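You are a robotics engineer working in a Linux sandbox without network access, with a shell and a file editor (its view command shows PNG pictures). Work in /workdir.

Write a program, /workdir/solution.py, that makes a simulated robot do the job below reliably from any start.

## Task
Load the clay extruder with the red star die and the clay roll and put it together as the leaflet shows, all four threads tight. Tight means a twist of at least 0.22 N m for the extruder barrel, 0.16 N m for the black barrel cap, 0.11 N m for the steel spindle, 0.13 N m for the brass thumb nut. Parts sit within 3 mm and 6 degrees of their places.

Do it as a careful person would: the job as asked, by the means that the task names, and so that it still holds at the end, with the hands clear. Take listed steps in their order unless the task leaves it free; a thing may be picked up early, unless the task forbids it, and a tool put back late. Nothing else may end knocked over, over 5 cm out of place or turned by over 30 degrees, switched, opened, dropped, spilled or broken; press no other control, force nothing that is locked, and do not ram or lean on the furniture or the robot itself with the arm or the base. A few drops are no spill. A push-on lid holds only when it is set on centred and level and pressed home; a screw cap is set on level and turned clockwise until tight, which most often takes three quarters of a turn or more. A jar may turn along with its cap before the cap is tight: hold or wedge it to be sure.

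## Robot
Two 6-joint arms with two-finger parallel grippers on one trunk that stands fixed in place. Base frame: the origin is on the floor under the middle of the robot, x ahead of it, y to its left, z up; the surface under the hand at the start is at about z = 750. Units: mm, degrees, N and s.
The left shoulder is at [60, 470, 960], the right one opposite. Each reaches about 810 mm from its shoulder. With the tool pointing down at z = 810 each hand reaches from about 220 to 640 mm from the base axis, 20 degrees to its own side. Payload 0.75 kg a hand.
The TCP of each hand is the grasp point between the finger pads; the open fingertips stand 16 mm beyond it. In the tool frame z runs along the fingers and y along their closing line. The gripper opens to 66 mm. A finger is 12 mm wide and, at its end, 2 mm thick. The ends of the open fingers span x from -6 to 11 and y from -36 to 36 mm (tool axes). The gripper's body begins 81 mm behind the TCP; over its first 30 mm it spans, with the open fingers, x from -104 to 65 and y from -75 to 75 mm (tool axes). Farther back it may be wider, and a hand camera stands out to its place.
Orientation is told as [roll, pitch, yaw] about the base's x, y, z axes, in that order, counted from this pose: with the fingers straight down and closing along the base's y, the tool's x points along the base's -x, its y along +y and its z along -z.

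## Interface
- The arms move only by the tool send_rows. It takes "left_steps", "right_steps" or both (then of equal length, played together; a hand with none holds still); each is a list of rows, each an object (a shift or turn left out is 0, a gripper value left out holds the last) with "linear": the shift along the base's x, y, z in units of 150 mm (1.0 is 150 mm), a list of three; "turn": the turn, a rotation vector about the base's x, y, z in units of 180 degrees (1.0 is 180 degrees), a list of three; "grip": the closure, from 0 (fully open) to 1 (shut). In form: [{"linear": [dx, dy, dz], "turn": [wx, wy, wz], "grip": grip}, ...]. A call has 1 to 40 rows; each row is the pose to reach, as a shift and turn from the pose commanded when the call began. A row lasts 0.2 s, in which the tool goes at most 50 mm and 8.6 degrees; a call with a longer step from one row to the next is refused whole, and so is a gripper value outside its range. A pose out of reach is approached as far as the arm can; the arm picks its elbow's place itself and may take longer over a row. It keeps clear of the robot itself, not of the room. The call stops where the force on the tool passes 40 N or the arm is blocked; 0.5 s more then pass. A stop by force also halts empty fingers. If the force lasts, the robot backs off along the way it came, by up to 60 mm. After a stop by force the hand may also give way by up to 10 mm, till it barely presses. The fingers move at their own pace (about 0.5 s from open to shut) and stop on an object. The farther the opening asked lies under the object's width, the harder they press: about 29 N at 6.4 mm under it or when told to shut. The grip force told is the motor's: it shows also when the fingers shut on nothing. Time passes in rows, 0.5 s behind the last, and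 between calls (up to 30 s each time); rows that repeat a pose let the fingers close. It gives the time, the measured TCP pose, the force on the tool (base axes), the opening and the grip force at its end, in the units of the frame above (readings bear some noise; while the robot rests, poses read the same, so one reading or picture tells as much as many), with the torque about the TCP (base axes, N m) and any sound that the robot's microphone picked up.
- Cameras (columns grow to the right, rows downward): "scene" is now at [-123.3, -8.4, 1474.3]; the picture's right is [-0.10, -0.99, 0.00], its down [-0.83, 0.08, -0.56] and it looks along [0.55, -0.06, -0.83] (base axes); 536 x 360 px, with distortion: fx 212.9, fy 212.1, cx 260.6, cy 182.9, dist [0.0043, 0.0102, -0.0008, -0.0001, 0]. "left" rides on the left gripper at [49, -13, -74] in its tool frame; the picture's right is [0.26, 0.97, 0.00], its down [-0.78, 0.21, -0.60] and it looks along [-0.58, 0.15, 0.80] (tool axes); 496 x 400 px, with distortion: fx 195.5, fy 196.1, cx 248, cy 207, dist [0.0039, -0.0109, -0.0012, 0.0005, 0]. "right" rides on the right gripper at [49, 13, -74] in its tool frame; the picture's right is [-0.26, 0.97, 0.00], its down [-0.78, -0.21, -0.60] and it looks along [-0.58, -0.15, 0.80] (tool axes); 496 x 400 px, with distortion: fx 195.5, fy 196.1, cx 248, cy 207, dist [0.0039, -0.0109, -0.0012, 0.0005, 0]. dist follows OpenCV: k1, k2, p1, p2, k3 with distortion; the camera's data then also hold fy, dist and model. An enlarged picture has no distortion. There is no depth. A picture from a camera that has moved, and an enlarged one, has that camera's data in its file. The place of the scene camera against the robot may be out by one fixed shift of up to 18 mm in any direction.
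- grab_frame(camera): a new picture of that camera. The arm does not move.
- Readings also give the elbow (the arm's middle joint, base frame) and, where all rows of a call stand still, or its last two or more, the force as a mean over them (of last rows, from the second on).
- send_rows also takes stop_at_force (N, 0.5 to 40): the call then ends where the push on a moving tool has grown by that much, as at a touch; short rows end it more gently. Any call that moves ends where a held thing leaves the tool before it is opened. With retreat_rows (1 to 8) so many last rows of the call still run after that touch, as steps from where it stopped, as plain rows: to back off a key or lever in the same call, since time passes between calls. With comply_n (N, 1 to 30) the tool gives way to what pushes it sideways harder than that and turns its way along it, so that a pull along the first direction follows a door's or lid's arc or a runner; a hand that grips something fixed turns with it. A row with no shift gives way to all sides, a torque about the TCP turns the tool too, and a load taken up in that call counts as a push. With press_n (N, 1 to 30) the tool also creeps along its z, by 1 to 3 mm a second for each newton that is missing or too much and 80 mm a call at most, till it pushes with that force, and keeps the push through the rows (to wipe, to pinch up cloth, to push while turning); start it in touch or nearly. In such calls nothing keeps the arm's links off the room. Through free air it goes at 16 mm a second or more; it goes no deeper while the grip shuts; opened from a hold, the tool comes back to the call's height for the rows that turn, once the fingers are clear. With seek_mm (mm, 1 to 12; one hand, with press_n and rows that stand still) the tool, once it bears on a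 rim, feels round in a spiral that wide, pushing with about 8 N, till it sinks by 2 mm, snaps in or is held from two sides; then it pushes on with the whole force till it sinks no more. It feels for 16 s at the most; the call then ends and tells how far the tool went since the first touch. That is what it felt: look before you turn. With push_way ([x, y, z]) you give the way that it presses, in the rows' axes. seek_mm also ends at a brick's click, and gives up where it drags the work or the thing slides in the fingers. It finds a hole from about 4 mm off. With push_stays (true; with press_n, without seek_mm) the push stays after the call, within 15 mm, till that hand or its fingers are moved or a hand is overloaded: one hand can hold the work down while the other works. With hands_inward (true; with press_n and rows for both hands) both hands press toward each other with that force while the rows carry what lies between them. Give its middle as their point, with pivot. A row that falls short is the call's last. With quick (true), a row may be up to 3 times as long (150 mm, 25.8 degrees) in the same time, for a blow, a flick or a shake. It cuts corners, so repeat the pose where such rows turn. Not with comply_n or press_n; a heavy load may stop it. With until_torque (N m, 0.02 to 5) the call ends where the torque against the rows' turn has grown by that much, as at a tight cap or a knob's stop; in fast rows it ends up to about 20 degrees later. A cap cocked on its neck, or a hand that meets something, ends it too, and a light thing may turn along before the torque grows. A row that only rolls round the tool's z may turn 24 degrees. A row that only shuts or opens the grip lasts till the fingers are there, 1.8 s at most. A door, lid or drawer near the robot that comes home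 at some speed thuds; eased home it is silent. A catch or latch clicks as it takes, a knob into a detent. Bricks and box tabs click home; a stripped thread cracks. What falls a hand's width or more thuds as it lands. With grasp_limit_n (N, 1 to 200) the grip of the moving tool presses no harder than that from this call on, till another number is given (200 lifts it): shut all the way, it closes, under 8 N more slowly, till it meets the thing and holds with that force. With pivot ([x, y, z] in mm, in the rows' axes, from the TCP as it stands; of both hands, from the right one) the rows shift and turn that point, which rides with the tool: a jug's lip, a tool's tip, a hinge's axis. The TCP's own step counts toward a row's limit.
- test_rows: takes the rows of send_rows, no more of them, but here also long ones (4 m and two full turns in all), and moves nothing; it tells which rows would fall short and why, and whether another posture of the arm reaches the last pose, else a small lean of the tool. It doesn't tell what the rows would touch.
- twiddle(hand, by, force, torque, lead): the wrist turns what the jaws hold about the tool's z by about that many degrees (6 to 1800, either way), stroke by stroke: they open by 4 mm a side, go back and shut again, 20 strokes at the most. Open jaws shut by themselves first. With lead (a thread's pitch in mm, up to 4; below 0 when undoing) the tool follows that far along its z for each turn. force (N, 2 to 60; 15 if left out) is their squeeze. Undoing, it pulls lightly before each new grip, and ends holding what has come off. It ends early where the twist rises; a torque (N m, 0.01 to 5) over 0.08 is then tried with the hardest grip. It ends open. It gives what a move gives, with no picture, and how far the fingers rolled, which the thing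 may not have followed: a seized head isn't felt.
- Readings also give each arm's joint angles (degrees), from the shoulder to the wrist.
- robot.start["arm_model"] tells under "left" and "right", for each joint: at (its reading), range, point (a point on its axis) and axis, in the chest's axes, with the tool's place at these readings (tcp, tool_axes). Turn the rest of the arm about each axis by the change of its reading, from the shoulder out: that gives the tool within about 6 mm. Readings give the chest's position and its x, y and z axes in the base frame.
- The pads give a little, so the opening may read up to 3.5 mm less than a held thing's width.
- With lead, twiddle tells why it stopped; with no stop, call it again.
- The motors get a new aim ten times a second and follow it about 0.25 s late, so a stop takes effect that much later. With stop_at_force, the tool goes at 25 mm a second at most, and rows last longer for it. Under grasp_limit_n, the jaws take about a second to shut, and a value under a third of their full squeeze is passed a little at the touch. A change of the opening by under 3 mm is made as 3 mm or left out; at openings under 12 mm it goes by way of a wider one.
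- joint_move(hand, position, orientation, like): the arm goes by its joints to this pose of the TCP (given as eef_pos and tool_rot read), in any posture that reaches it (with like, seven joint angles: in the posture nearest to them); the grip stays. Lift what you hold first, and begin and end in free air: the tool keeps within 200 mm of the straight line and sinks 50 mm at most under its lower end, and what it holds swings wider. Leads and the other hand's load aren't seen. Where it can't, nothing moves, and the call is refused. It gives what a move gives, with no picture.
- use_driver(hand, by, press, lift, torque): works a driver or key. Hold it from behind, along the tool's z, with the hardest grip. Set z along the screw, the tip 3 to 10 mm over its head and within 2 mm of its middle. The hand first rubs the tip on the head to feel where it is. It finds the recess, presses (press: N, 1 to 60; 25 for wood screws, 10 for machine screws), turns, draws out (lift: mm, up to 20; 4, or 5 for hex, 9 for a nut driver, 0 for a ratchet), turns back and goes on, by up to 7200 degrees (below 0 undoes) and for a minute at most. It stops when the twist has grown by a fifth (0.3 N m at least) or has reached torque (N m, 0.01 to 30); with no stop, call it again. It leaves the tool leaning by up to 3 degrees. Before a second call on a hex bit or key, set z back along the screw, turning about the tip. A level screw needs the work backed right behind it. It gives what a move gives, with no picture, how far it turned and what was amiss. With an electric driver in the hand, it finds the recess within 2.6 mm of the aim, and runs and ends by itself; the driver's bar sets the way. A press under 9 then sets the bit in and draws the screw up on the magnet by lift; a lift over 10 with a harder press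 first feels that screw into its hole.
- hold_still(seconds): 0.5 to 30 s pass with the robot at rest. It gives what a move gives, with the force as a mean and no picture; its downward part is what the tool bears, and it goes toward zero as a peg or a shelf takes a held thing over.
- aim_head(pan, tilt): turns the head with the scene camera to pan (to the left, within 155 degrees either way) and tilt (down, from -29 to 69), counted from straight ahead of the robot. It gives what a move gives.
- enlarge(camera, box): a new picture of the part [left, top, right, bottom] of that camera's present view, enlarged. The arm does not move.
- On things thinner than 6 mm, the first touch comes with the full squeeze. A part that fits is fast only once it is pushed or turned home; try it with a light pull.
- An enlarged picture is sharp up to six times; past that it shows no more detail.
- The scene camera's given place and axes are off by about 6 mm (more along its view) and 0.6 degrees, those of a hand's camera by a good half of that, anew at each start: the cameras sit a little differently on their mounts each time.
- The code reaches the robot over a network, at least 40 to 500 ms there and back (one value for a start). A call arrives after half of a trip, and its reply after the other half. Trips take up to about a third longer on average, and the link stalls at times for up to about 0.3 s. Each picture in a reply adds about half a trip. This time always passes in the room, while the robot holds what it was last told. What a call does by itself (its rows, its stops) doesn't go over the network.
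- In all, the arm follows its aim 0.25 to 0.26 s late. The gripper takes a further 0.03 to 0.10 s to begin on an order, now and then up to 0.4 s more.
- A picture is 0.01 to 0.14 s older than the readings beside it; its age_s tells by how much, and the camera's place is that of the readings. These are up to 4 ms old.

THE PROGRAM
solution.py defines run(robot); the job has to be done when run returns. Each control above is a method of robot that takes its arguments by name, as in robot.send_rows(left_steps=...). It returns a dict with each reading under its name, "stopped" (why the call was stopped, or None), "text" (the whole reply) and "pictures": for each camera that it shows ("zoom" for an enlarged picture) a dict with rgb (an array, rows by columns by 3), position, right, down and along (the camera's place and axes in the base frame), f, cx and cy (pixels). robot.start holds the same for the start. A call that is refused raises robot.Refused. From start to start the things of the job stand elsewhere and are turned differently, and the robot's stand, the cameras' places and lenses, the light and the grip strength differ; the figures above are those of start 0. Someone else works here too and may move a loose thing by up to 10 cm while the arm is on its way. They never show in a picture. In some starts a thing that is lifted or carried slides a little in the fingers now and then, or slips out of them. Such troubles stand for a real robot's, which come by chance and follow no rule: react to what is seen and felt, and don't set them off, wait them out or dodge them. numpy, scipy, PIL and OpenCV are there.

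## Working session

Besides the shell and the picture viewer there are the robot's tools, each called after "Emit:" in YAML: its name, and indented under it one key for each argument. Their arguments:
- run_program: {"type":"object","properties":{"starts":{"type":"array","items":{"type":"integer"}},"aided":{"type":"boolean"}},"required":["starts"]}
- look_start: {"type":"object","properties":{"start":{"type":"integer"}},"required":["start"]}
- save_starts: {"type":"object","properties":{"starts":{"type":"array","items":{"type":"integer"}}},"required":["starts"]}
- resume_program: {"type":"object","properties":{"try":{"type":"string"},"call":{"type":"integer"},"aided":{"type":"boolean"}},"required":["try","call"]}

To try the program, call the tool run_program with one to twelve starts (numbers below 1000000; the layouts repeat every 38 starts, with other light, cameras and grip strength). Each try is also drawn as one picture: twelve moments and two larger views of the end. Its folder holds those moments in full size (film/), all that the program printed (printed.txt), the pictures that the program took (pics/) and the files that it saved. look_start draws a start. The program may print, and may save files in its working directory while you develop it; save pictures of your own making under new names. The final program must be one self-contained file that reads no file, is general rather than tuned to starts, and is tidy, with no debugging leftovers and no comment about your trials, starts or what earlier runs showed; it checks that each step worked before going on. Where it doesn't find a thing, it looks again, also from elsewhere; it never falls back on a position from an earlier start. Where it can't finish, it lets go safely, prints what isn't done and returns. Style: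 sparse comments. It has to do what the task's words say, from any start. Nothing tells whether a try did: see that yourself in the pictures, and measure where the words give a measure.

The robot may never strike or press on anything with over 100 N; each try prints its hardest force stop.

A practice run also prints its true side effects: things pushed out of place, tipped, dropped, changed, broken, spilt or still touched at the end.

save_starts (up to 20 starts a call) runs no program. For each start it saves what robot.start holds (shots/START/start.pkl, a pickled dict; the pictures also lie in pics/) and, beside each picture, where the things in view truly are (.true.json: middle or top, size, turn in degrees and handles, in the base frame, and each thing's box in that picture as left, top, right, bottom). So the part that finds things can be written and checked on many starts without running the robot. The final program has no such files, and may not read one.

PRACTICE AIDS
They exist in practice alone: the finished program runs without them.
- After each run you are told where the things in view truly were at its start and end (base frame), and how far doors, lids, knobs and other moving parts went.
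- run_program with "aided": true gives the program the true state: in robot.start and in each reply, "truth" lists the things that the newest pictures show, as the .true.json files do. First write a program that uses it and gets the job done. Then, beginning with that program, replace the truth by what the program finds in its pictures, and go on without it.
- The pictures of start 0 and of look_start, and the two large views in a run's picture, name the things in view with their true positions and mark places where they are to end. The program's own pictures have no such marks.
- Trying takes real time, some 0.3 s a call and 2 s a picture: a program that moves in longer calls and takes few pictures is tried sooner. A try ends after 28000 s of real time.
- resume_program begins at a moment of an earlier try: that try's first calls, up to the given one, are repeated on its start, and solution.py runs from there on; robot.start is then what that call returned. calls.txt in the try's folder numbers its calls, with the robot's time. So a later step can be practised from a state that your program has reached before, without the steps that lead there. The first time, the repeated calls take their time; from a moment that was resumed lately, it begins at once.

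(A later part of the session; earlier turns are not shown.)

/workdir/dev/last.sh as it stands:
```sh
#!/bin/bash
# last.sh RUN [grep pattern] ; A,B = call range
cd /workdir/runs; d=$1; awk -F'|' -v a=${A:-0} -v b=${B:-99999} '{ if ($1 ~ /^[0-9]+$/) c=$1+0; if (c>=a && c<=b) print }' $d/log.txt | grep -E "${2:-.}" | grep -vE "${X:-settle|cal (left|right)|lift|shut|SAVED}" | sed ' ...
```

Emit:
run_program:
  starts: [7,9,4,18,16,1,2,3,8,11,12,14]
  aided: true

```text
start 7: the program ran to its end; ended at 1507 s after 1075 calls; force stops 0; side effects: none; picture: runs/036_start7/film.png
truly, at the start (base frame, mm): extruder stand middle [477.0, -37.0, 797.0], turned 77.0 degrees; red star die middle [397.0, 293.0, 769.0], turned -37.0 degrees; red clay roll middle [557.0, 253.0, 788.0], turned -156.0 degrees; brass piston middle [315.0, 140.0, 772.0], turned 31.0 degrees; orange handle bar middle [303.0, -239.0, 766.0], turned -104.0 degrees; white catch slide middle [467.0, 196.0, 768.0], turned 94.0 degrees; extruder barrel middle [408.0, 380.0, 783.0], turned 118.0 degrees; black barrel cap middle [553.0, -291.0, 780.0], turned 174.0 degrees; steel spindle middle [537.0, -173.0, 775.0], turned 115.0 degrees; brass thumb nut middle [387.0, -188.0, 766.0], turned -34.0 degrees; blue round die middle [335.0, 196.0, 769.0], turned -89.0 degrees; yellow square die middle [333.0, 346.0, 769.0], turned -89.0 degrees; extruder ware board middle [432.0, 37.0, 763.0], turned -89.0 degrees; extruder leaflet middle [731.0, 47.0, 883.0], turned -96.0 degrees
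truly, at the end (base frame, mm): extruder stand middle [476.0, -34.0, 797.0], turned 80.0 degrees; red star die middle [476.0, -34.0, 835.0], turned 157.0 degrees; red clay roll middle [475.0, -33.0, 872.0], turned -97.0 degrees; orange handle bar middle [475.0, -34.0, 979.0], turned 66.0 degrees; white catch slide middle [493.0, -36.0, 780.0], turned -100.0 degrees; extruder barrel middle [476.0, -34.0, 868.0], turned 77.0 degrees; black barrel cap middle [476.0, -34.0, 923.0], turned -154.0 degrees; steel spindle middle [476.0, -34.0, 960.0], turned -118.0 degrees; brass thumb nut middle [476.0, -34.0, 991.0], turned -173.0 degrees; yellow square die middle [336.0, 344.0, 769.0], turned -89.0 degrees; blue round die middle [338.0, 194.0, 769.0], turned -89.0 degrees
The extruder is loaded and put together.

start 9: the program ran to its end; ended at 1732 s after 1192 calls; force stops 0; side effects: none; picture: runs/036_start9/film.png
truly, at the start (base frame, mm): extruder stand middle [550.0, 80.0, 797.0], turned -90.0 degrees; red star die middle [463.0, 338.0, 769.0], turned 107.0 degrees; red clay roll middle [588.0, -58.0, 788.0], turned -47.0 degrees; brass piston middle [360.0, 329.0, 772.0], turned -102.0 degrees; orange handle bar middle [614.0, -276.0, 766.0], turned 54.0 degrees; white catch slide middle [376.0, 4.0, 768.0], turned 115.0 degrees; extruder barrel middle [479.0, 422.0, 783.0], turned -34.0 degrees; black barrel cap middle [338.0, -198.0, 780.0], turned -152.0 degrees; steel spindle middle [526.0, -151.0, 775.0], turned -37.0 degrees; brass thumb nut middle [468.0, -208.0, 766.0], turned 8.0 degrees; blue round die middle [395.0, 240.0, 769.0], turned -90.0 degrees; extruder ware board middle [490.0, 80.0, 763.0], turned -90.0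 degrees; yellow square die middle [395.0, 390.0, 769.0], turned -90.0 degrees
truly, at the end (base frame, mm): extruder stand middle [549.0, 79.0, 797.0], turned -90.0 degrees; orange handle bar middle [550.0, 79.0, 979.0], turned 56.0 degrees; white catch slide middle [535.0, 77.0, 780.0], turned 90.0 degrees; extruder barrel middle [549.0, 79.0, 868.0], turned 105.0 degrees; black barrel cap middle [549.0, 79.0, 923.0], turned -106.0 degrees; steel spindle middle [549.0, 79.0, 960.0], turned -124.0 degrees; brass thumb nut middle [549.0, 79.0, 991.0], turned 80.0 degrees; yellow square die middle [395.0, 390.0, 769.0], turned -90.0 degrees; blue round die middle [395.0, 240.0, 769.0], turned -90.0 degrees
The extruder is loaded and put together.

start 4: the program ran to its end; ended at 1409 s after 835 calls; force stops 0; side effects: none; picture: runs/036_start4/film.png
truly, at the start (base frame, mm): extruder stand middle [500.0, 30.0, 797.0], turned -90.0 degrees; red star die middle [522.0, 343.0, 769.0], turned -101.0 degrees; red clay roll middle [541.0, 254.0, 788.0], turned 113.0 degrees; brass piston middle [269.0, 239.0, 767.0], turned -92.0 degrees; orange handle bar middle [511.0, -202.0, 766.0], turned -155.0 degrees; white catch slide middle [310.0, 50.0, 768.0], turned 141.0 degrees; extruder barrel middle [449.0, 281.0, 783.0], turned -31.0 degrees; black barrel cap middle [496.0, -323.0, 780.0], turned 31.0 degrees; steel spindle middle [484.0, -83.0, 775.0], turned -37.0 degrees; brass thumb nut middle [389.0, -60.0, 766.0], turned -93.0 degrees; extruder ware board middle [440.0, 30.0, 763.0], turned -90.0 degrees; blue round die middle [345.0, 190.0, 769.0], turned -90.0 degrees; yellow square die middle [345.0, 340.0, 769.0],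 turned -90.0 degrees; extruder leaflet middle [721.0, -14.0, 883.0], turned -94.0 degrees
truly, at the end (base frame, mm): extruder stand middle [503.0, 28.0, 797.0], turned -90.0 degrees; orange handle bar middle [504.0, 28.0, 979.0], turned -122.0 degrees; white catch slide middle [488.0, 27.0, 780.0], turned -89.0 degrees; extruder barrel middle [503.0, 28.0, 868.0], turned 150.0 degrees; black barrel cap middle [503.0, 28.0, 923.0], turned -90.0 degrees; steel spindle middle [503.0, 28.0, 960.0], turned -122.0 degrees; brass thumb nut middle [503.0, 28.0, 991.0], turned -92.0 degrees; yellow square die middle [346.0, 339.0, 769.0], turned -90.0 degrees; blue round die middle [346.0, 189.0, 769.0], turned -90.0 degrees
The extruder is loaded and put together.

start 18: the program ran to its end; ended at 1748 s after 1025 calls; force stops 0; side effects: none; picture: runs/036_start18/film.png
truly, at the start (base frame, mm): extruder stand middle [550.0, -20.0, 797.0], turned -90.0 degrees; red star die middle [453.0, 166.0, 769.0], turned -61.0 degrees; red clay roll middle [492.0, 323.0, 788.0], turned -90.0 degrees; brass piston middle [509.0, 265.0, 772.0], turned -100.0 degrees; orange handle bar middle [441.0, -226.0, 766.0], turned -35.0 degrees; white catch slide middle [402.0, -102.0, 768.0], turned -13.0 degrees; extruder barrel middle [402.0, 37.0, 783.0], turned 78.0 degrees; black barrel cap middle [683.0, -302.0, 770.0], turned -156.0 degrees; steel spindle middle [344.0, -282.0, 775.0], turned -4.0 degrees; brass thumb nut middle [453.0, -318.0, 766.0], turned -12.0 degrees; blue round die middle [395.0, 140.0, 769.0], turned -90.0 degrees; yellow square die middle [395.0, 290.0, 769.0], turned -90.0 degrees; extruder ware board middle [490.0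, -20.0, 763.0], turned -90.0 degrees
truly, at the end (base frame, mm): extruder stand middle [552.0, -20.0, 797.0], turned -92.0 degrees; red star die middle [552.0, -20.0, 835.0], turned 27.0 degrees; red clay roll middle [553.0, -20.0, 872.0], turned 131.0 degrees; brass piston middle [552.0, -20.0, 912.0], turned -30.0 degrees; orange handle bar middle [552.0, -20.0, 979.0], turned 78.0 degrees; white catch slide middle [537.0, -20.0, 780.0], turned 88.0 degrees; extruder barrel middle [552.0, -20.0, 868.0], turned 102.0 degrees; black barrel cap middle [552.0, -20.0, 923.0], turned -157.0 degrees; steel spindle middle [552.0, -20.0, 960.0], turned -102.0 degrees; brass thumb nut middle [552.0, -20.0, 991.0], turned 24.0 degrees; yellow square die middle [396.0, 291.0, 769.0], turned -90.0 degrees; blue round die middle [396.0, 141.0, 769.0], turned -90.0 degrees
The extruder is loaded and put together.

start 16: the program ran to its end; ended at 1054 s after 642 calls; force stops 0; side effects: none; picture: runs/036_start16/film.png
truly, at the start (base frame, mm): extruder stand middle [600.0, 30.0, 797.0], turned -90.0 degrees; red star die middle [366.0, 251.0, 760.0], turned 138.0 degrees; red clay roll middle [501.0, 336.0, 788.0], turned 102.0 degrees; brass piston middle [649.0, 194.0, 772.0], turned -16.0 degrees; orange handle bar middle [412.0, -206.0, 766.0], turned 163.0 degrees; white catch slide middle [460.0, 84.0, 768.0], turned -22.0 degrees; extruder barrel middle [610.0, 253.0, 783.0], turned -90.0 degrees; black barrel cap middle [514.0, -106.0, 780.0], turned -69.0 degrees; steel spindle middle [726.0, -267.0, 765.0], turned 105.0 degrees; brass thumb nut middle [368.0, -2.0, 762.0], turned -91.0 degrees; blue round die middle [445.0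, 190.0, 769.0], turned -90.0 degrees; yellow square die middle [445.0, 340.0, 769.0], turned -90.0 degrees; extruder ware board middle [540.0, 30.0, 763.0], turned -90.0 degrees
truly, at the end (base frame, mm): extruder stand middle [602.0, 28.0, 797.0], turned -90.0 degrees; orange handle bar middle [413.0, -206.0, 766.0], turned 163.0 degrees; white catch slide middle [461.0, 84.0, 768.0], turned -22.0 degrees; extruder barrel middle [602.0, 28.0, 868.0], turned 99.0 degrees; black barrel cap middle [602.0, 28.0, 923.0], turned -47.0 degrees; steel spindle middle [771.0, -256.0, 765.0], turned 14.0 degrees; brass thumb nut middle [368.0, -2.0, 761.0], turned -92.0 degrees; yellow square die middle [446.0, 340.0, 769.0], turned -90.0 degrees; blue round die middle [446.0, 190.0, 769.0], turned -90.0 degrees
Stopped, because neither hand can take the spindle. Not done: spindle, handle bar, thumb nut, catch slide.

start 1: the program ran to its end; ended at 1333 s after 893 calls; force stops 0; side effects: none; picture: runs/036_start1/film.png
truly, at the start (base frame, mm): extruder stand middle [550.0, -20.0, 797.0], turned -90.0 degrees; red star die middle [319.0, 232.0, 760.0], turned 125.0 degrees; red clay roll middle [408.0, 84.0, 788.0], turned -77.0 degrees; brass piston middle [580.0, 257.0, 772.0], turned 107.0 degrees; orange handle bar middle [521.0, -329.0, 766.0], turned -85.0 degrees; white catch slide middle [576.0, 136.0, 768.0], turned 50.0 degrees; extruder barrel middle [470.0, 309.0, 783.0], turned -14.0 degrees; black barrel cap middle [499.0, -164.0, 780.0], turned 7.0 degrees; steel spindle middle [604.0, -314.0, 775.0], turned 105.0 degrees; brass thumb nut middle [336.0, -131.0, 766.0], turned 54.0 degrees; blue round die middle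 [395.0, 140.0, 769.0], turned -90.0 degrees; yellow square die middle [395.0, 290.0, 769.0], turned -90.0 degrees; extruder ware board middle [490.0, -20.0, 763.0], turned -90.0 degrees; extruder leaflet middle [774.0, -4.0, 883.0], turned -92.0 degrees
truly, at the end (base frame, mm): extruder stand middle [551.0, -19.0, 797.0], turned -90.0 degrees; red clay roll middle [551.0, -19.0, 872.0], turned -50.0 degrees; brass piston middle [551.0, -19.0, 912.0], turned 148.0 degrees; orange handle bar middle [551.0, -19.0, 979.0], turned -176.0 degrees; white catch slide middle [536.0, -20.0, 780.0], turned 92.0 degrees; extruder barrel middle [551.0, -19.0, 868.0], turned 112.0 degrees; black barrel cap middle [551.0, -19.0, 923.0], turned -72.0 degrees; brass thumb nut middle [551.0, -19.0, 991.0], turned 174.0 degrees; yellow square die middle [395.0, 290.0, 769.0], turned -90.0 degrees; blue round die middle [395.0, 140.0, 769.0], turned -90.0 degrees
The extruder is loaded and put together.

start 2: the program ran to its end; ended at 1214 s after 824 calls; force stops 0; side effects: none; picture: runs/036_start2/film.png
truly, at the start (base frame, mm): extruder stand middle [500.0, -70.0, 797.0], turned -90.0 degrees; red star die middle [494.0, 162.0, 769.0], turned 94.0 degrees; red clay roll middle [562.0, 145.0, 788.0], turned 17.0 degrees; brass piston middle [417.0, 236.0, 772.0], turned 147.0 degrees; orange handle bar middle [411.0, -317.0, 766.0], turned -142.0 degrees; white catch slide middle [345.0, -70.0, 768.0], turned 0.0 degrees; extruder barrel middle [484.0, 59.0, 783.0], turned -123.0 degrees; black barrel cap middle [508.0, -387.0, 780.0], turned 11.0 degrees; steel spindle middle [289.0, -181.0, 775.0], turned 139.0 degrees; brass thumb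 nut middle [270.0, -10.0, 762.0], turned 107.0 degrees; blue round die middle [345.0, 90.0, 769.0], turned -90.0 degrees; extruder ware board middle [440.0, -70.0, 763.0], turned -90.0 degrees; yellow square die middle [345.0, 240.0, 769.0], turned -90.0 degrees; extruder leaflet middle [736.0, -43.0, 883.0], turned -92.0 degrees
truly, at the end (base frame, mm): extruder stand middle [500.0, -69.0, 797.0], turned -90.0 degrees; red star die middle [499.0, -69.0, 835.0], turned 159.0 degrees; red clay roll middle [500.0, -69.0, 872.0], turned -67.0 degrees; brass piston middle [500.0, -69.0, 912.0], turned 4.0 degrees; orange handle bar middle [500.0, -69.0, 979.0], turned 37.0 degrees; white catch slide middle [485.0, -68.0, 780.0], turned -90.0 degrees; extruder barrel middle [500.0, -69.0, 868.0], turned 105.0 degrees; black barrel cap middle [500.0, -69.0, 923.0], turned 29.0 degrees; steel spindle middle [500.0, -69.0, 960.0], turned 41.0 degrees; brass thumb nut middle [500.0, -69.0, 991.0], turned -27.0 degrees; yellow square die middle [345.0, 240.0, 769.0], turned -90.0 degrees
The extruder is loaded and put together.

start 3: the program ran to its end; ended at 1483 s after 846 calls; force stops 0; side effects: none; picture: runs/036_start3/film.png
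truly, at the start (base frame, mm): extruder stand middle [500.0, 130.0, 797.0], turned -90.0 degrees; red star die middle [559.0, 427.0, 769.0], turned -148.0 degrees; red clay roll middle [554.0, 364.0, 788.0], turned -116.0 degrees; brass piston middle [356.0, 366.0, 772.0], turned -43.0 degrees; orange handle bar middle [491.0, -115.0, 766.0], turned -93.0 degrees; white catch slide middle [361.0, 194.0, 768.0], turned 153.0 degrees; extruder barrel middle [537.0, 256.0, 783.0], turned -128.0 degrees; black barrel cap middle [284.0, 39.0, 780.0], turned -122.0 degrees; steel spindle middle [424.0, -179.0, 775.0], turned 121.0 degrees; brass thumb nut middle [461.0, 5.0, 766.0], turned 81.0 degrees; blue round die middle [345.0, 290.0, 769.0], turned -90.0 degrees; extruder ware board middle [440.0, 130.0, 763.0], turned -90.0 degrees; yellow square die middle [345.0, 440.0, 769.0], turned -90.0 degrees
truly, at the end (base frame, mm): extruder stand middle [500.0, 132.0, 797.0], turned -90.0 degrees; orange handle bar middle [500.0, 133.0, 979.0], turned -29.0 degrees; white catch slide middle [485.0, 131.0, 780.0], turned 90.0 degrees; extruder barrel middle [500.0, 132.0, 868.0], turned 129.0 degrees; black barrel cap middle [500.0, 132.0, 923.0], turned -107.0 degrees; steel spindle middle [500.0, 132.0, 960.0], turned -120.0 degrees; brass thumb nut middle [500.0, 132.0, 991.0], turned 84.0 degrees; yellow square die middle [345.0, 441.0, 769.0], turned -90.0 degrees; blue round die middle [345.0, 291.0, 769.0], turned -90.0 degrees
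The extruder is loaded and put together.

start 8: the program ran to its end; ended at 1461 s after 904 calls; force stops 0; side effects: none; picture: runs/036_start8/film.png
truly, at the start (base frame, mm): extruder stand middle [550.0, 80.0, 797.0], turned -90.0 degrees; red star die middle [482.0, 272.0, 769.0], turned 27.0 degrees; red clay roll middle [473.0, 375.0, 788.0], turned -66.0 degrees; brass piston middle [553.0, 249.0, 772.0], turned -123.0 degrees; orange handle bar middle [475.0, -254.0, 766.0], turned -146.0 degrees; white catch slide middle [456.0, -133.0, 768.0], turned -78.0 degrees; extruder barrel middle [552.0, 417.0, 783.0], turned 71.0 degrees; black barrel cap middle [317.0, -186.0, 777.0], turned 119.0 degrees; steel spindle middle [556.0, -48.0, 775.0], turned 46.0 degrees; brass thumb nut middle [320.0, -94.0, 762.0], turned -53.0 degrees; yellow square die middle [395.0, 390.0, 769.0], turned -90.0 degrees; blue round die middle [395.0, 240.0, 769.0], turned -90.0 degrees; extruder ware board middle [490.0, 80.0, 763.0], turned -90.0 degrees; extruder leaflet middle [764.0, 135.0, 883.0], turned -89.0 degrees
truly, at the end (base frame, mm): extruder stand middle [551.0, 79.0, 797.0], turned -90.0 degrees; orange handle bar middle [551.0, 79.0, 979.0], turned -42.0 degrees; white catch slide middle [537.0, 78.0, 780.0], turned 90.0 degrees; extruder barrel middle [551.0, 79.0, 868.0], turned 105.0 degrees; black barrel cap middle [551.0, 79.0, 923.0], turned 167.0 degrees; steel spindle middle [551.0, 79.0, 960.0], turned -127.0 degrees; brass thumb nut middle [551.0, 79.0, 991.0], turned 63.0 degrees; yellow square die middle [396.0, 390.0, 769.0], turned -90.0 degrees; blue round die middle [396.0, 240.0, 769.0], turned -90.0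 degrees
The extruder is loaded and put together.

start 11: the program ran to its end; ended at 1425 s after 862 calls; force stops 0; side effects: none; picture: runs/036_start11/film.png
truly, at the start (base frame, mm): extruder stand middle [442.0, -337.0, 797.0], turned -169.0 degrees; red star die middle [458.0, 114.0, 769.0], turned 125.0 degrees; red clay roll middle [274.0, -90.0, 788.0], turned 94.0 degrees; brass piston middle [405.0, 185.0, 772.0], turned -35.0 degrees; orange handle bar middle [312.0, -177.0, 766.0], turned -77.0 degrees; white catch slide middle [344.0, 45.0, 768.0], turned -152.0 degrees; extruder barrel middle [545.0, 257.0, 783.0], turned 90.0 degrees; black barrel cap middle [485.0, -217.0, 780.0], turned -106.0 degrees; steel spindle middle [375.0, -151.0, 775.0], turned 139.0 degrees; brass thumb nut middle [376.0, -222.0, 766.0], turned -6.0 degrees; blue round die middle [331.0, 138.0, 769.0], turned -89.0 degrees; extruder ware board middle [428.0, -21.0, 763.0], turned -89.0 degrees; yellow square die middle [330.0, 288.0, 769.0], turned -89.0 degrees; extruder leaflet middle [727.0, 17.0, 883.0], turned -95.0 degrees
truly, at the end (base frame, mm): extruder stand middle [442.0, -336.0, 797.0], turned -169.0 degrees; red star die middle [442.0, -336.0, 835.0], turned -47.0 degrees; red clay roll middle [443.0, -336.0, 872.0], turned 56.0 degrees; brass piston middle [442.0, -337.0, 912.0], turned -87.0 degrees; orange handle bar middle [442.0, -336.0, 979.0], turned -143.0 degrees; white catch slide middle [438.0, -322.0, 780.0], turned 11.0 degrees; extruder barrel middle [442.0, -336.0, 868.0], turned -109.0 degrees; black barrel cap middle [442.0, -336.0, 923.0], turned -122.0 degrees; steel spindle middle [442.0, -336.0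, 960.0], turned -145.0 degrees; brass thumb nut middle [442.0, -336.0, 991.0], turned -34.0 degrees; yellow square die middle [330.0, 288.0, 769.0], turned -89.0 degrees; blue round die middle [331.0, 138.0, 769.0], turned -89.0 degrees
The extruder is loaded and put together.

start 12: the program ran to its end; ended at 1422 s after 940 calls; force stops 0; side effects: none; picture: runs/036_start12/film.png
truly, at the start (base frame, mm): extruder stand middle [550.0, 18.0, 797.0], turned -74.0 degrees; red star die middle [522.0, 334.0, 769.0], turned -33.0 degrees; red clay roll middle [334.0, 74.0, 788.0], turned 44.0 degrees; brass piston middle [493.0, 211.0, 772.0], turned 170.0 degrees; orange handle bar middle [340.0, -146.0, 766.0], turned 117.0 degrees; white catch slide middle [411.0, 12.0, 768.0], turned -14.0 degrees; extruder barrel middle [610.0, 171.0, 783.0], turned -39.0 degrees; black barrel cap middle [581.0, -376.0, 780.0], turned -138.0 degrees; steel spindle middle [503.0, -240.0, 775.0], turned 65.0 degrees; brass thumb nut middle [585.0, -130.0, 766.0], turned -31.0 degrees; blue round die middle [395.0, 140.0, 769.0], turned -90.0 degrees; extruder ware board middle [490.0, -20.0, 763.0], turned -90.0 degrees; yellow square die middle [395.0, 290.0, 769.0], turned -90.0 degrees
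truly, at the end (base frame, mm): extruder stand middle [552.0, 15.0, 797.0], turned -74.0 degrees; orange handle bar middle [552.0, 15.0, 979.0], turned 147.0 degrees; white catch slide middle [538.0, 13.0, 780.0], turned -74.0 degrees; extruder barrel middle [552.0, 15.0, 868.0], turned 92.0 degrees; black barrel cap middle [552.0, 15.0, 923.0], turned -172.0 degrees; steel spindle middle [552.0, 15.0, 960.0], turned -123.0 degrees; brass thumb nut middle [552.0, 15.0, 991.0], turned 33.0 degrees; yellow square die middle [396.0, 290.0, 769.0], turned -90.0 degrees; blue round die middle [396.0, 140.0, 769.0], turned -90.0 degrees
The extruder is loaded and put together.

start 14: the program ran to its end; ended at 1259 s after 850 calls; force stops 0; side effects: none; picture: runs/036_start14/film.png
truly, at the start (base frame, mm): extruder stand middle [500.0, 30.0, 797.0], turned -90.0 degrees; red star die middle [410.0, 172.0, 769.0], turned 11.0 degrees; red clay roll middle [569.0, 139.0, 788.0], turned -87.0 degrees; brass piston middle [471.0, 329.0, 772.0], turned 40.0 degrees; orange handle bar middle [311.0, -108.0, 766.0], turned 26.0 degrees; white catch slide middle [294.0, 18.0, 768.0], turned 14.0 degrees; extruder barrel middle [410.0, 264.0, 783.0], turned -9.0 degrees; black barrel cap middle [374.0, -246.0, 780.0], turned 31.0 degrees; steel spindle middle [578.0, -310.0, 775.0], turned 32.0 degrees; brass thumb nut middle [399.0, -164.0, 766.0], turned -70.0 degrees; blue round die middle [345.0, 190.0, 769.0], turned -90.0 degrees; yellow square die middle [345.0, 340.0, 769.0], turned -90.0 degrees; extruder ware board middle [440.0, 30.0, 763.0], turned -90.0 degrees; extruder leaflet middle [719.0, 15.0, 883.0], turned -88.0 degrees
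truly, at the end (base frame, mm): extruder stand middle [500.0, 31.0, 797.0], turned -91.0 degrees; orange handle bar middle [500.0, 31.0, 979.0], turned 125.0 degrees; white catch slide middle [485.0, 33.0, 780.0], turned -90.0 degrees; extruder barrel middle [500.0, 31.0, 868.0], turned 97.0 degrees; black barrel cap middle [500.0, 31.0, 923.0], turned -98.0 degrees; steel spindle middle [500.0, 31.0, 960.0], turned -145.0 degrees; brass thumb nut middle [500.0, 31.0, 991.0], turned -65.0 degrees; yellow square die middle [345.0, 340.0, 769.0], turned -90.0 degrees; blue round die middle [345.0, 190.0, 769.0], turned -90.0 degrees
The extruder is loaded and put together.
```

```bash
cd /workdir/runs; for s in 7 9 4 18 16 1 2 3 8 11 12 14; do echo "== $s"; grep -E "TROUBLE|stopped" 036_start$s/log.txt | cut -c1-170; grep END 036_start$s/log.txt | cut -c1-400; done
```

```text
== 7
831|1192 TROUBLE the catch slide is not seated inspect Trouble
961|1382 TROUBLE the catch slide cannot be put in place as it is held put_in/bring/placing Trouble
1075|1502 END T(0,0) z66-84 yaw157 tilt0 T(0,0) z62-155 yaw77 tilt0 T(-1,1) z84-140 yaw-97 tilt0 unseen T(0,0) z143-183 yaw-154 tilt0 T(0,0) z165-236 yaw-118 tilt0 T(-1,0) z213-225 yaw66 tilt0 T(0,0) z225-238 yaw-173 tilt0 T(17,-2) z12-28 yaw-100 tilt0
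== 9
869|1419 TROUBLE the catch slide is not seated inspect Trouble
945|1493 TROUBLE the catch slide is not seated inspect Trouble
1028|1575 TROUBLE the catch slide is not seated inspect Trouble
1107|1652 TROUBLE the catch slide is not seated inspect Trouble
1192|1725 END unseen T(0,0) z62-155 yaw105 tilt0 T(0,0) z84-140 yaw1 tilt0 unseen T(0,0) z143-183 yaw-106 tilt0 T(0,0) z165-236 yaw-124 tilt0 T(1,0) z213-225 yaw56 tilt0 T(0,0) z225-238 yaw80 tilt0 T(-14,-2) z12-28 yaw90 tilt0
== 4
835|1400 END unseen T(0,0) z62-155 yaw150 tilt0 unseen unseen T(0,0) z143-183 yaw-90 tilt0 T(0,0) z165-236 yaw-122 tilt0 T(1,0) z213-225 yaw-122 tilt0 T(0,0) z225-238 yaw-92 tilt0 T(-15,-1) z12-28 yaw-89 tilt0
== 18
313|510 TROUBLE that is the thumb nut, not the piston fetch/pick/sight Trouble
338|565 TROUBLE the piston needs another grip fetch/pick Trouble
362|616 TROUBLE that is the thumb nut, not the piston fetch/pick/sight Trouble
386|643 TROUBLE that is the thumb nut, not the piston fetch/pick/sight Trouble
428|707 TROUBLE the piston needs another grip fetch/pick Trouble
452|762 TROUBLE the piston needs another grip fetch/pick Trouble
   # 638 send_rows stopped: stopped in row 5 (right hand): the held thing left the tool; the commanded pose is now the measured one
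638|1043 TROUBLE the right arm: stopped in row 5 (right hand): the held thing left the tool; the commanded pose is now the measured one fetch/pick/lift/back_off/follow/ch
1025|1739 END T(0,0) z66-84 yaw27 tilt0 T(0,0) z62-155 yaw102 tilt0 T(1,0) z84-140 yaw131 tilt0 T(0,0) z140-164 yaw-30 tilt0 T(0,0) z143-183 yaw-157 tilt0 T(0,0) z165-236 yaw-102 tilt0 T(0,0) z213-225 yaw78 tilt0 T(0,0) z225-238 yaw24 tilt0 T(-15,0) z12-28 yaw88 tilt0
== 16
500|917 TROUBLE the fingers missed the spindle fetch/pick Trouble
521|926 TROUBLE neither hand can take the spindle fetch/plan Trouble
537|926 TROUBLE neither hand can take the spindle fetch/plan Trouble
553|926 TROUBLE neither hand can take the spindle fetch/plan Trouble
569|926 TROUBLE neither hand can take the spindle fetch/plan Trouble
585|926 TROUBLE neither hand can take the spindle fetch/plan Trouble
601|926 TROUBLE neither hand can take the spindle fetch/plan Trouble
617|926 TROUBLE neither hand can take the spindle fetch/plan Trouble
633|926 TROUBLE neither hand can take the spindle fetch/plan Trouble
642|926 END T(0,0) z66-84 yaw-84 tilt0 T(0,0) z62-155 yaw99 tilt0 unseen T(-1,1) z140-164 yaw-68 tilt0 T(0,0) z143-183 yaw-47 tilt0 T(169,-284) z-14-24 yaw14 tilt90 T(-189,-234) z0-12 yaw163 tilt0 T(-234,-30) z-10-13 yaw-92 tilt25 T(-141,56) z0-16 yaw-22 tilt0
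== 1
893|1327 END unseen T(0,0) z62-155 yaw112 tilt0 T(0,0) z84-140 yaw-50 tilt0 T(0,0) z140-164 yaw148 tilt0 T(0,0) z143-183 yaw-72 tilt0 T(0,0) z165-236 yaw-180 tilt0 T(0,0) z213-225 yaw-176 tilt0 T(0,0) z225-238 yaw174 tilt0 T(-15,-1) z12-28 yaw92 tilt0
== 2
443|600 TROUBLE the spindle is not where it was fetch/pick/sight Trouble
824|1209 END T(-1,0) z66-84 yaw159 tilt0 T(0,0) z62-155 yaw105 tilt0 T(0,0) z84-140 yaw-67 tilt0 T(0,0) z140-164 yaw4 tilt0 T(0,0) z143-183 yaw29 tilt0 T(0,0) z165-236 yaw41 tilt0 T(0,0) z213-225 yaw37 tilt0 T(0,0) z225-238 yaw-27 tilt0 T(-15,1) z12-28 yaw-90 tilt0
== 3
846|1472 END unseen T(0,0) z62-155 yaw129 tilt0 T(0,0) z84-140 yaw-138 tilt0 unseen T(0,0) z143-183 yaw-107 tilt0 T(0,0) z165-236 yaw-120 tilt0 T(0,1) z213-225 yaw-29 tilt0 T(0,0) z225-238 yaw84 tilt0 T(-15,-1) z12-28 yaw90 tilt0
== 8
904|1452 END unseen T(0,0) z62-155 yaw105 tilt0 unseen unseen T(0,0) z143-183 yaw167 tilt0 T(0,0) z165-236 yaw-127 tilt0 T(0,0) z213-225 yaw-42 tilt0 T(0,0) z225-238 yaw63 tilt0 T(-14,-1) z12-28 yaw90 tilt0
== 11
862|1416 END T(0,0) z66-84 yaw-47 tilt0 T(0,0) z62-155 yaw-109 tilt0 T(1,0) z84-140 yaw56 tilt0 T(0,-1) z140-164 yaw-87 tilt0 T(0,0) z143-183 yaw-122 tilt0 T(0,0) z165-236 yaw-145 tilt0 T(0,0) z213-225 yaw-143 tilt0 T(0,0) z225-238 yaw-34 tilt0 T(-4,14) z12-28 yaw11 tilt0
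== 12
   # 349 send_rows stopped: stopped in row 7 (left hand): the held thing left the tool; the commanded pose is now the measured one
349|478 TROUBLE the left arm: stopped in row 7 (left hand): the held thing left the tool; the commanded pose is now the measured one fetch/pick/lift/back_off/follow/check
940|1418 END unseen T(0,0) z62-155 yaw92 tilt0 T(0,0) z84-140 yaw148 tilt0 unseen T(0,0) z143-183 yaw-172 tilt0 T(0,0) z165-236 yaw-123 tilt0 T(0,0) z213-225 yaw147 tilt0 T(0,0) z225-238 yaw33 tilt0 T(-14,-2) z12-28 yaw-74 tilt0
== 14
308|413 TROUBLE the fingers missed the piston fetch/pick Trouble
850|1253 END unseen T(0,0) z62-155 yaw97 tilt0 T(1,0) z84-140 yaw-107 tilt0 unseen T(0,0) z143-183 yaw-98 tilt0 T(0,0) z165-236 yaw-145 tilt0 T(0,0) z213-225 yaw125 tilt0 T(0,0) z225-238 yaw-65 tilt0 T(-15,2) z12-28 yaw-90 tilt0
```

```bash
cd /workdir/dev; A=470 B=530 N=40 W=220 ./last.sh 036_start16; echo; A=740 N=70 W=190 X="settle|cal |lift|shut|SAVED|^survey" ./last.sh 036_start9 "inspect|TROUBLE|slide [0-9]|rest|plan|stop"
```

```text
476|875 look v48 barrel cap 0.9 [-0. -0. -0.] [-3.2 -0.4 4.6]
477|875 inspect barrel cap 0.9 [0.3 -3.1 4.6] -0.0 T(0,0) z143-183 yaw-47 tilt0
478|875 look v49 spindle 0.3 [-0.1 0. -0.] [-0. 0.1 0.]
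478|875 absent spindle 0.3
survey sta0.7 die1.2 die1.2 spi1.1 bar1.1 sli1.0 nut0.95
486|875 plan spindle 20.7 4.3 right -90 [-12. 0. 29.5] [460.3 -132.2 786.9]
490|902 look v51 spindle 0.8 [0. -0. -0.1] [2.6 -1.5 -1.6]
500|917 TROUBLE the fingers missed the spindle fetch/pick Trouble
survey sta0.7 die1.2 die1.2 bar1.0 sli1.0 nut0.9 spi0.43[103]
513|926 look v53 spindle 0.3 [0.1 -0. 0.] [-0. 0.6 1.5]
513|926 in place? spindle 0.34
survey sta0.7 die1.2 die1.2 bar1.0 sli1.0 nut0.9 spi0.73
521|926 TROUBLE neither hand can take the spindle fetch/plan Trouble
survey sta0.7 die1.2 die1.2 bar1.1 sli1.0 spi0.9 nut0.9 sta0.7 die1.2 die1.2 bar1.0 sli1.0 spi0.9 nut0.93

801|1346 inspect thumb nut 0.9 [0.1 0.0 -1.1] -0.0 T(0,0) z225-238 yaw79 tilt0
802|1346 absent catch slide 0.0075170924
810|1346 plan catch slide 7.1 4.8 left -40 [-51.8 0. 22.9] None
813|1359 stop 0.7 0.39
817|1364 look v90 catch slide 0.6 [0. -0.1 0.1] [1.1 0.6 0.2]
817|1364 look v90 catch slide 0.8 wide [-1.7 -0.6 0.5]
828|1378 look v91 catch slide 0.7 [0.2 -0.1 -0.5] [-1.1 0.3 0.8]
830|1380 look v92 catch slide 0.8 wide [-0.2 1.6 3.4]
835|1386 look v93 catch slide 0.9 [0.1 0.1 -0.1] [1.9 -0.3 -1.1]
843|1398 slide 4 3.2 [0.4 -23.7 12.5] [-9.2 9.9 6.5] T(-23,-1) z12-28 yaw91 tilt0
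845|1400 slide 8 7.0 [0.7 -19.8 12.6] [-7.5 9.9 6.4] T(-19,-2) z12-29 yaw90 tilt0
847|1403 slide 12 10.7 [0.5 -16.0 12.7] [-9.1 8.9 6.2] T(-16,-2) z12-29 yaw90 tilt0
849|1406 slide 16 12.1 [0.5 -14.8 12.4] [-7.6 5.6 6.2] T(-14,-2) z12-28 yaw91 tilt0
851|1408 slide 20 12.5 [0.6 -14.5 12.2] [-19.9 17.8 12.] T(-14,-2) z12-28 yaw91 tilt1
854|1411 look v94 catch slide 0.9 [-0.1 0.1 -0.2] [0.8 -0.3 -0.7]
855|1411 rest [1.1 -0.7 -0.1] 0.6 T(-14,-2) z12-29 yaw91 tilt1
869|1419 inspect catch slide 0.9445783 [-8.4 -1. 0.] -0.0 T(-14,-2) z12-28 yaw91 tilt0
869|1419 TROUBLE the catch slide is not seated inspect Trouble
885|1419 plan catch slide 8.2 5.7 left -40 [-51.8 0. 22.9] None
888|1435 stop 0.5 0.27
892|1439 look v100 catch slide 0.8 [-0. -0.1 0.1] [8.6 -0.2 -0.]
895|1441 look v101 catch slide 0.9 [-0. -0.1 -0.] [0.1 -0.1 0.1]
906|1455 look v102 catch slide 0.9 [0. -0. -0.3] [0.8 0.2 -0.]
910|1459 look v103 catch slide 0.9 [-0. -0.1 0.1] [0.5 -0.2 0.4]
919|1472 slide 4 4.0 [0.2 -22.8 11.6] [-7.3 9.2 5.5] T(-24,-1) z12-28 yaw91 tilt0
921|1474 slide 8 8.5 [0.1 -18.2 11.4] [-8.5 8.9 4.5] T(-19,0) z12-28 yaw90 tilt0
923|1477 slide 12 12.2 [0.2 -14.6 11.8] [-8.1 10. 5.5] T(-16,0) z12-29 yaw90 tilt0
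925|1480 slide 16 14.1 [1.2 -12.8 11.4] [-10.9 9.7 5.2] T(-14,-2) z12-28 yaw90 tilt0
927|1482 slide 20 14.3 [1.9 -12.7 11.0] [-17.8 16.1 9.8] T(-15,-2) z12-28 yaw90 tilt0
930|1485 look v104 catch slide 0.9 [-0.1 0.1 -0.4] [-0.9 0.1 0.3]
931|1485 rest [1.0 -1.7 -0.4] 0.3 T(-15,-2) z12-28 yaw90 tilt0
945|1493 inspect catch slide 0.94719666 [-9. -1. 0.] -0.0 T(-15,-2) z12-28 yaw91 tilt0
945|1493 TROUBLE the catch slide is not seated inspect Trouble
961|1493 plan catch slide 8.5 5.7 left -52 [-53.4 0. 21.7] None
964|1510 stop 0.7 0.21
968|1514 look v110 catch slide 0.8 [0. -0.4 0.1] [4.7 0.5 -0.]
978|1528 look v111 catch slide 0.6 [0.2 -0.7 0.3] [-0.9 0.3 0.5]
980|1529 look v112 catch slide 0.7 wide [-1. -0.2 0.5]
993|1544 look v113 catch slide 0.7 [0. 0.1 0.4] [-0.7 0.3 -0.]
995|1545 look v114 catch slide 0.7 wide [-8.3 -5.4 2.4]
1002|1555 slide 4 2.0 [0.9 -24.8 11.2] [-6.9 7.3 5.4] T(-20,-1) z12-29 yaw89 tilt0
1004|1558 slide 8 6.9 [0.6 -19.8 11.1] [-7.8 9.5 4.] T(-15,-1) z12-29 yaw90 tilt0
1006|1560 slide 12 7.3 [0.9 -19.6 10.3] [-12.2 12.5 6.8] T(-15,-1) z12-28 yaw90 tilt0
1008|1563 slide 16 8.1 [1.6 -18.9 10.0] [-17.6 12.4 8.2] T(-15,0) z12-28 yaw90 tilt0
1011|1566 look v115 catch slide 0.7 [0.1 -0.9 -0.1] [-1.4 0.4 1.1]
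1013|1567 look v116 catch slide 0.7 wide [-1.1 -0.1 1.]
1014|1567 rest [-5.4 -1.3 -0.7] 0.5 T(-15,-1) z12-28 yaw90 tilt0
1028|1575 inspect catch slide 0.9473858 [-9. -1. 0.] 0.0 T(-15,-1) z12-28 yaw90 tilt0
1028|1575 TROUBLE the catch slide is not seated inspect Trouble
1044|1575 plan catch slide 9.2 6.7 left -40 [-51.8 0. 22.9] None
1047|1591 stop 0.6 0.39
1051|1595 look v122 catch slide 0.8 [2.5 0. 2.6] [8.9 1.8 -0.1]
1054|1598 look v123 catch slide 0.8 [-0.2 0.6 -0.3] [0.7 0.1 -1.3]
1067|1614 look v124 catch slide 0.9 [-2.3 -1. -1.8] [0.1 -1.5 1.]
1071|1618 look v125 catch slide 0.9 [-0.1 -0.1 -0.2] [0. -0.3 0.4]
1081|1631 slide 4 4.5 [-0.2 -22.2 11.3] [-7.6 9.4 5.1] T(-24,1) z12-28 yaw91 tilt0
1083|1634 slide 8 7.2 [0.5 -19.5 11.4] [-6.6 9.2 3.5] T(-21,0) z12-28 yaw90 tilt0
1085|1636 slide 12 11.4 [0.4 -15.4 11.3] [-8.1 9.1 4.4] T(-17,0) z12-28 yaw90 tilt0
1087|1639 slide 16 13.9 [0.1 -12.9 11.0] [-9.8 10.6 3.5] T(-15,0) z12-28 yaw91 tilt0
1089|1642 slide 20 14.1 [1.9 -12.8 11.3] [-15.5 15.1 7.7] T(-14,-1) z12-28 yaw90 tilt1
1092|1644 look v126 catch slide 0.9 [0.1 -0. -0.2] [-1. 0.1 0.5]
1093|1644 rest [1.1 -1.8 -0.0] 0.3 T(-14,-1) z12-29 yaw90 tilt1
1107|1652 inspect catch slide 0.93785673 [-9.4 -1. 0.] -0.0 T(-15,-1) z12-28 yaw91 tilt0
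1107|1652 TROUBLE the catch slide is not seated inspect Trouble
1123|1652 plan catch slide 9.5 6.7 left -52 [-53.4 0. 21.7] None
1126|1668 stop 0.6 0.35
1130|1672 look v132 catch slide 0.8 [0.1 -0.4 0.5] [3.7 -0.3 -0.1]
1140|1686 look v133 catch slide 0.6 [1.9 -0.2 -0.1] [1.4 -1. -1.]
1142|1687 look v134 catch slide 0.8 wide [0.1 -0.3 -0.5]
1146|1691 look v135 catch slide 0.5 [0. -0.2 0.4] [-0.2 -0.1 0.8]
```

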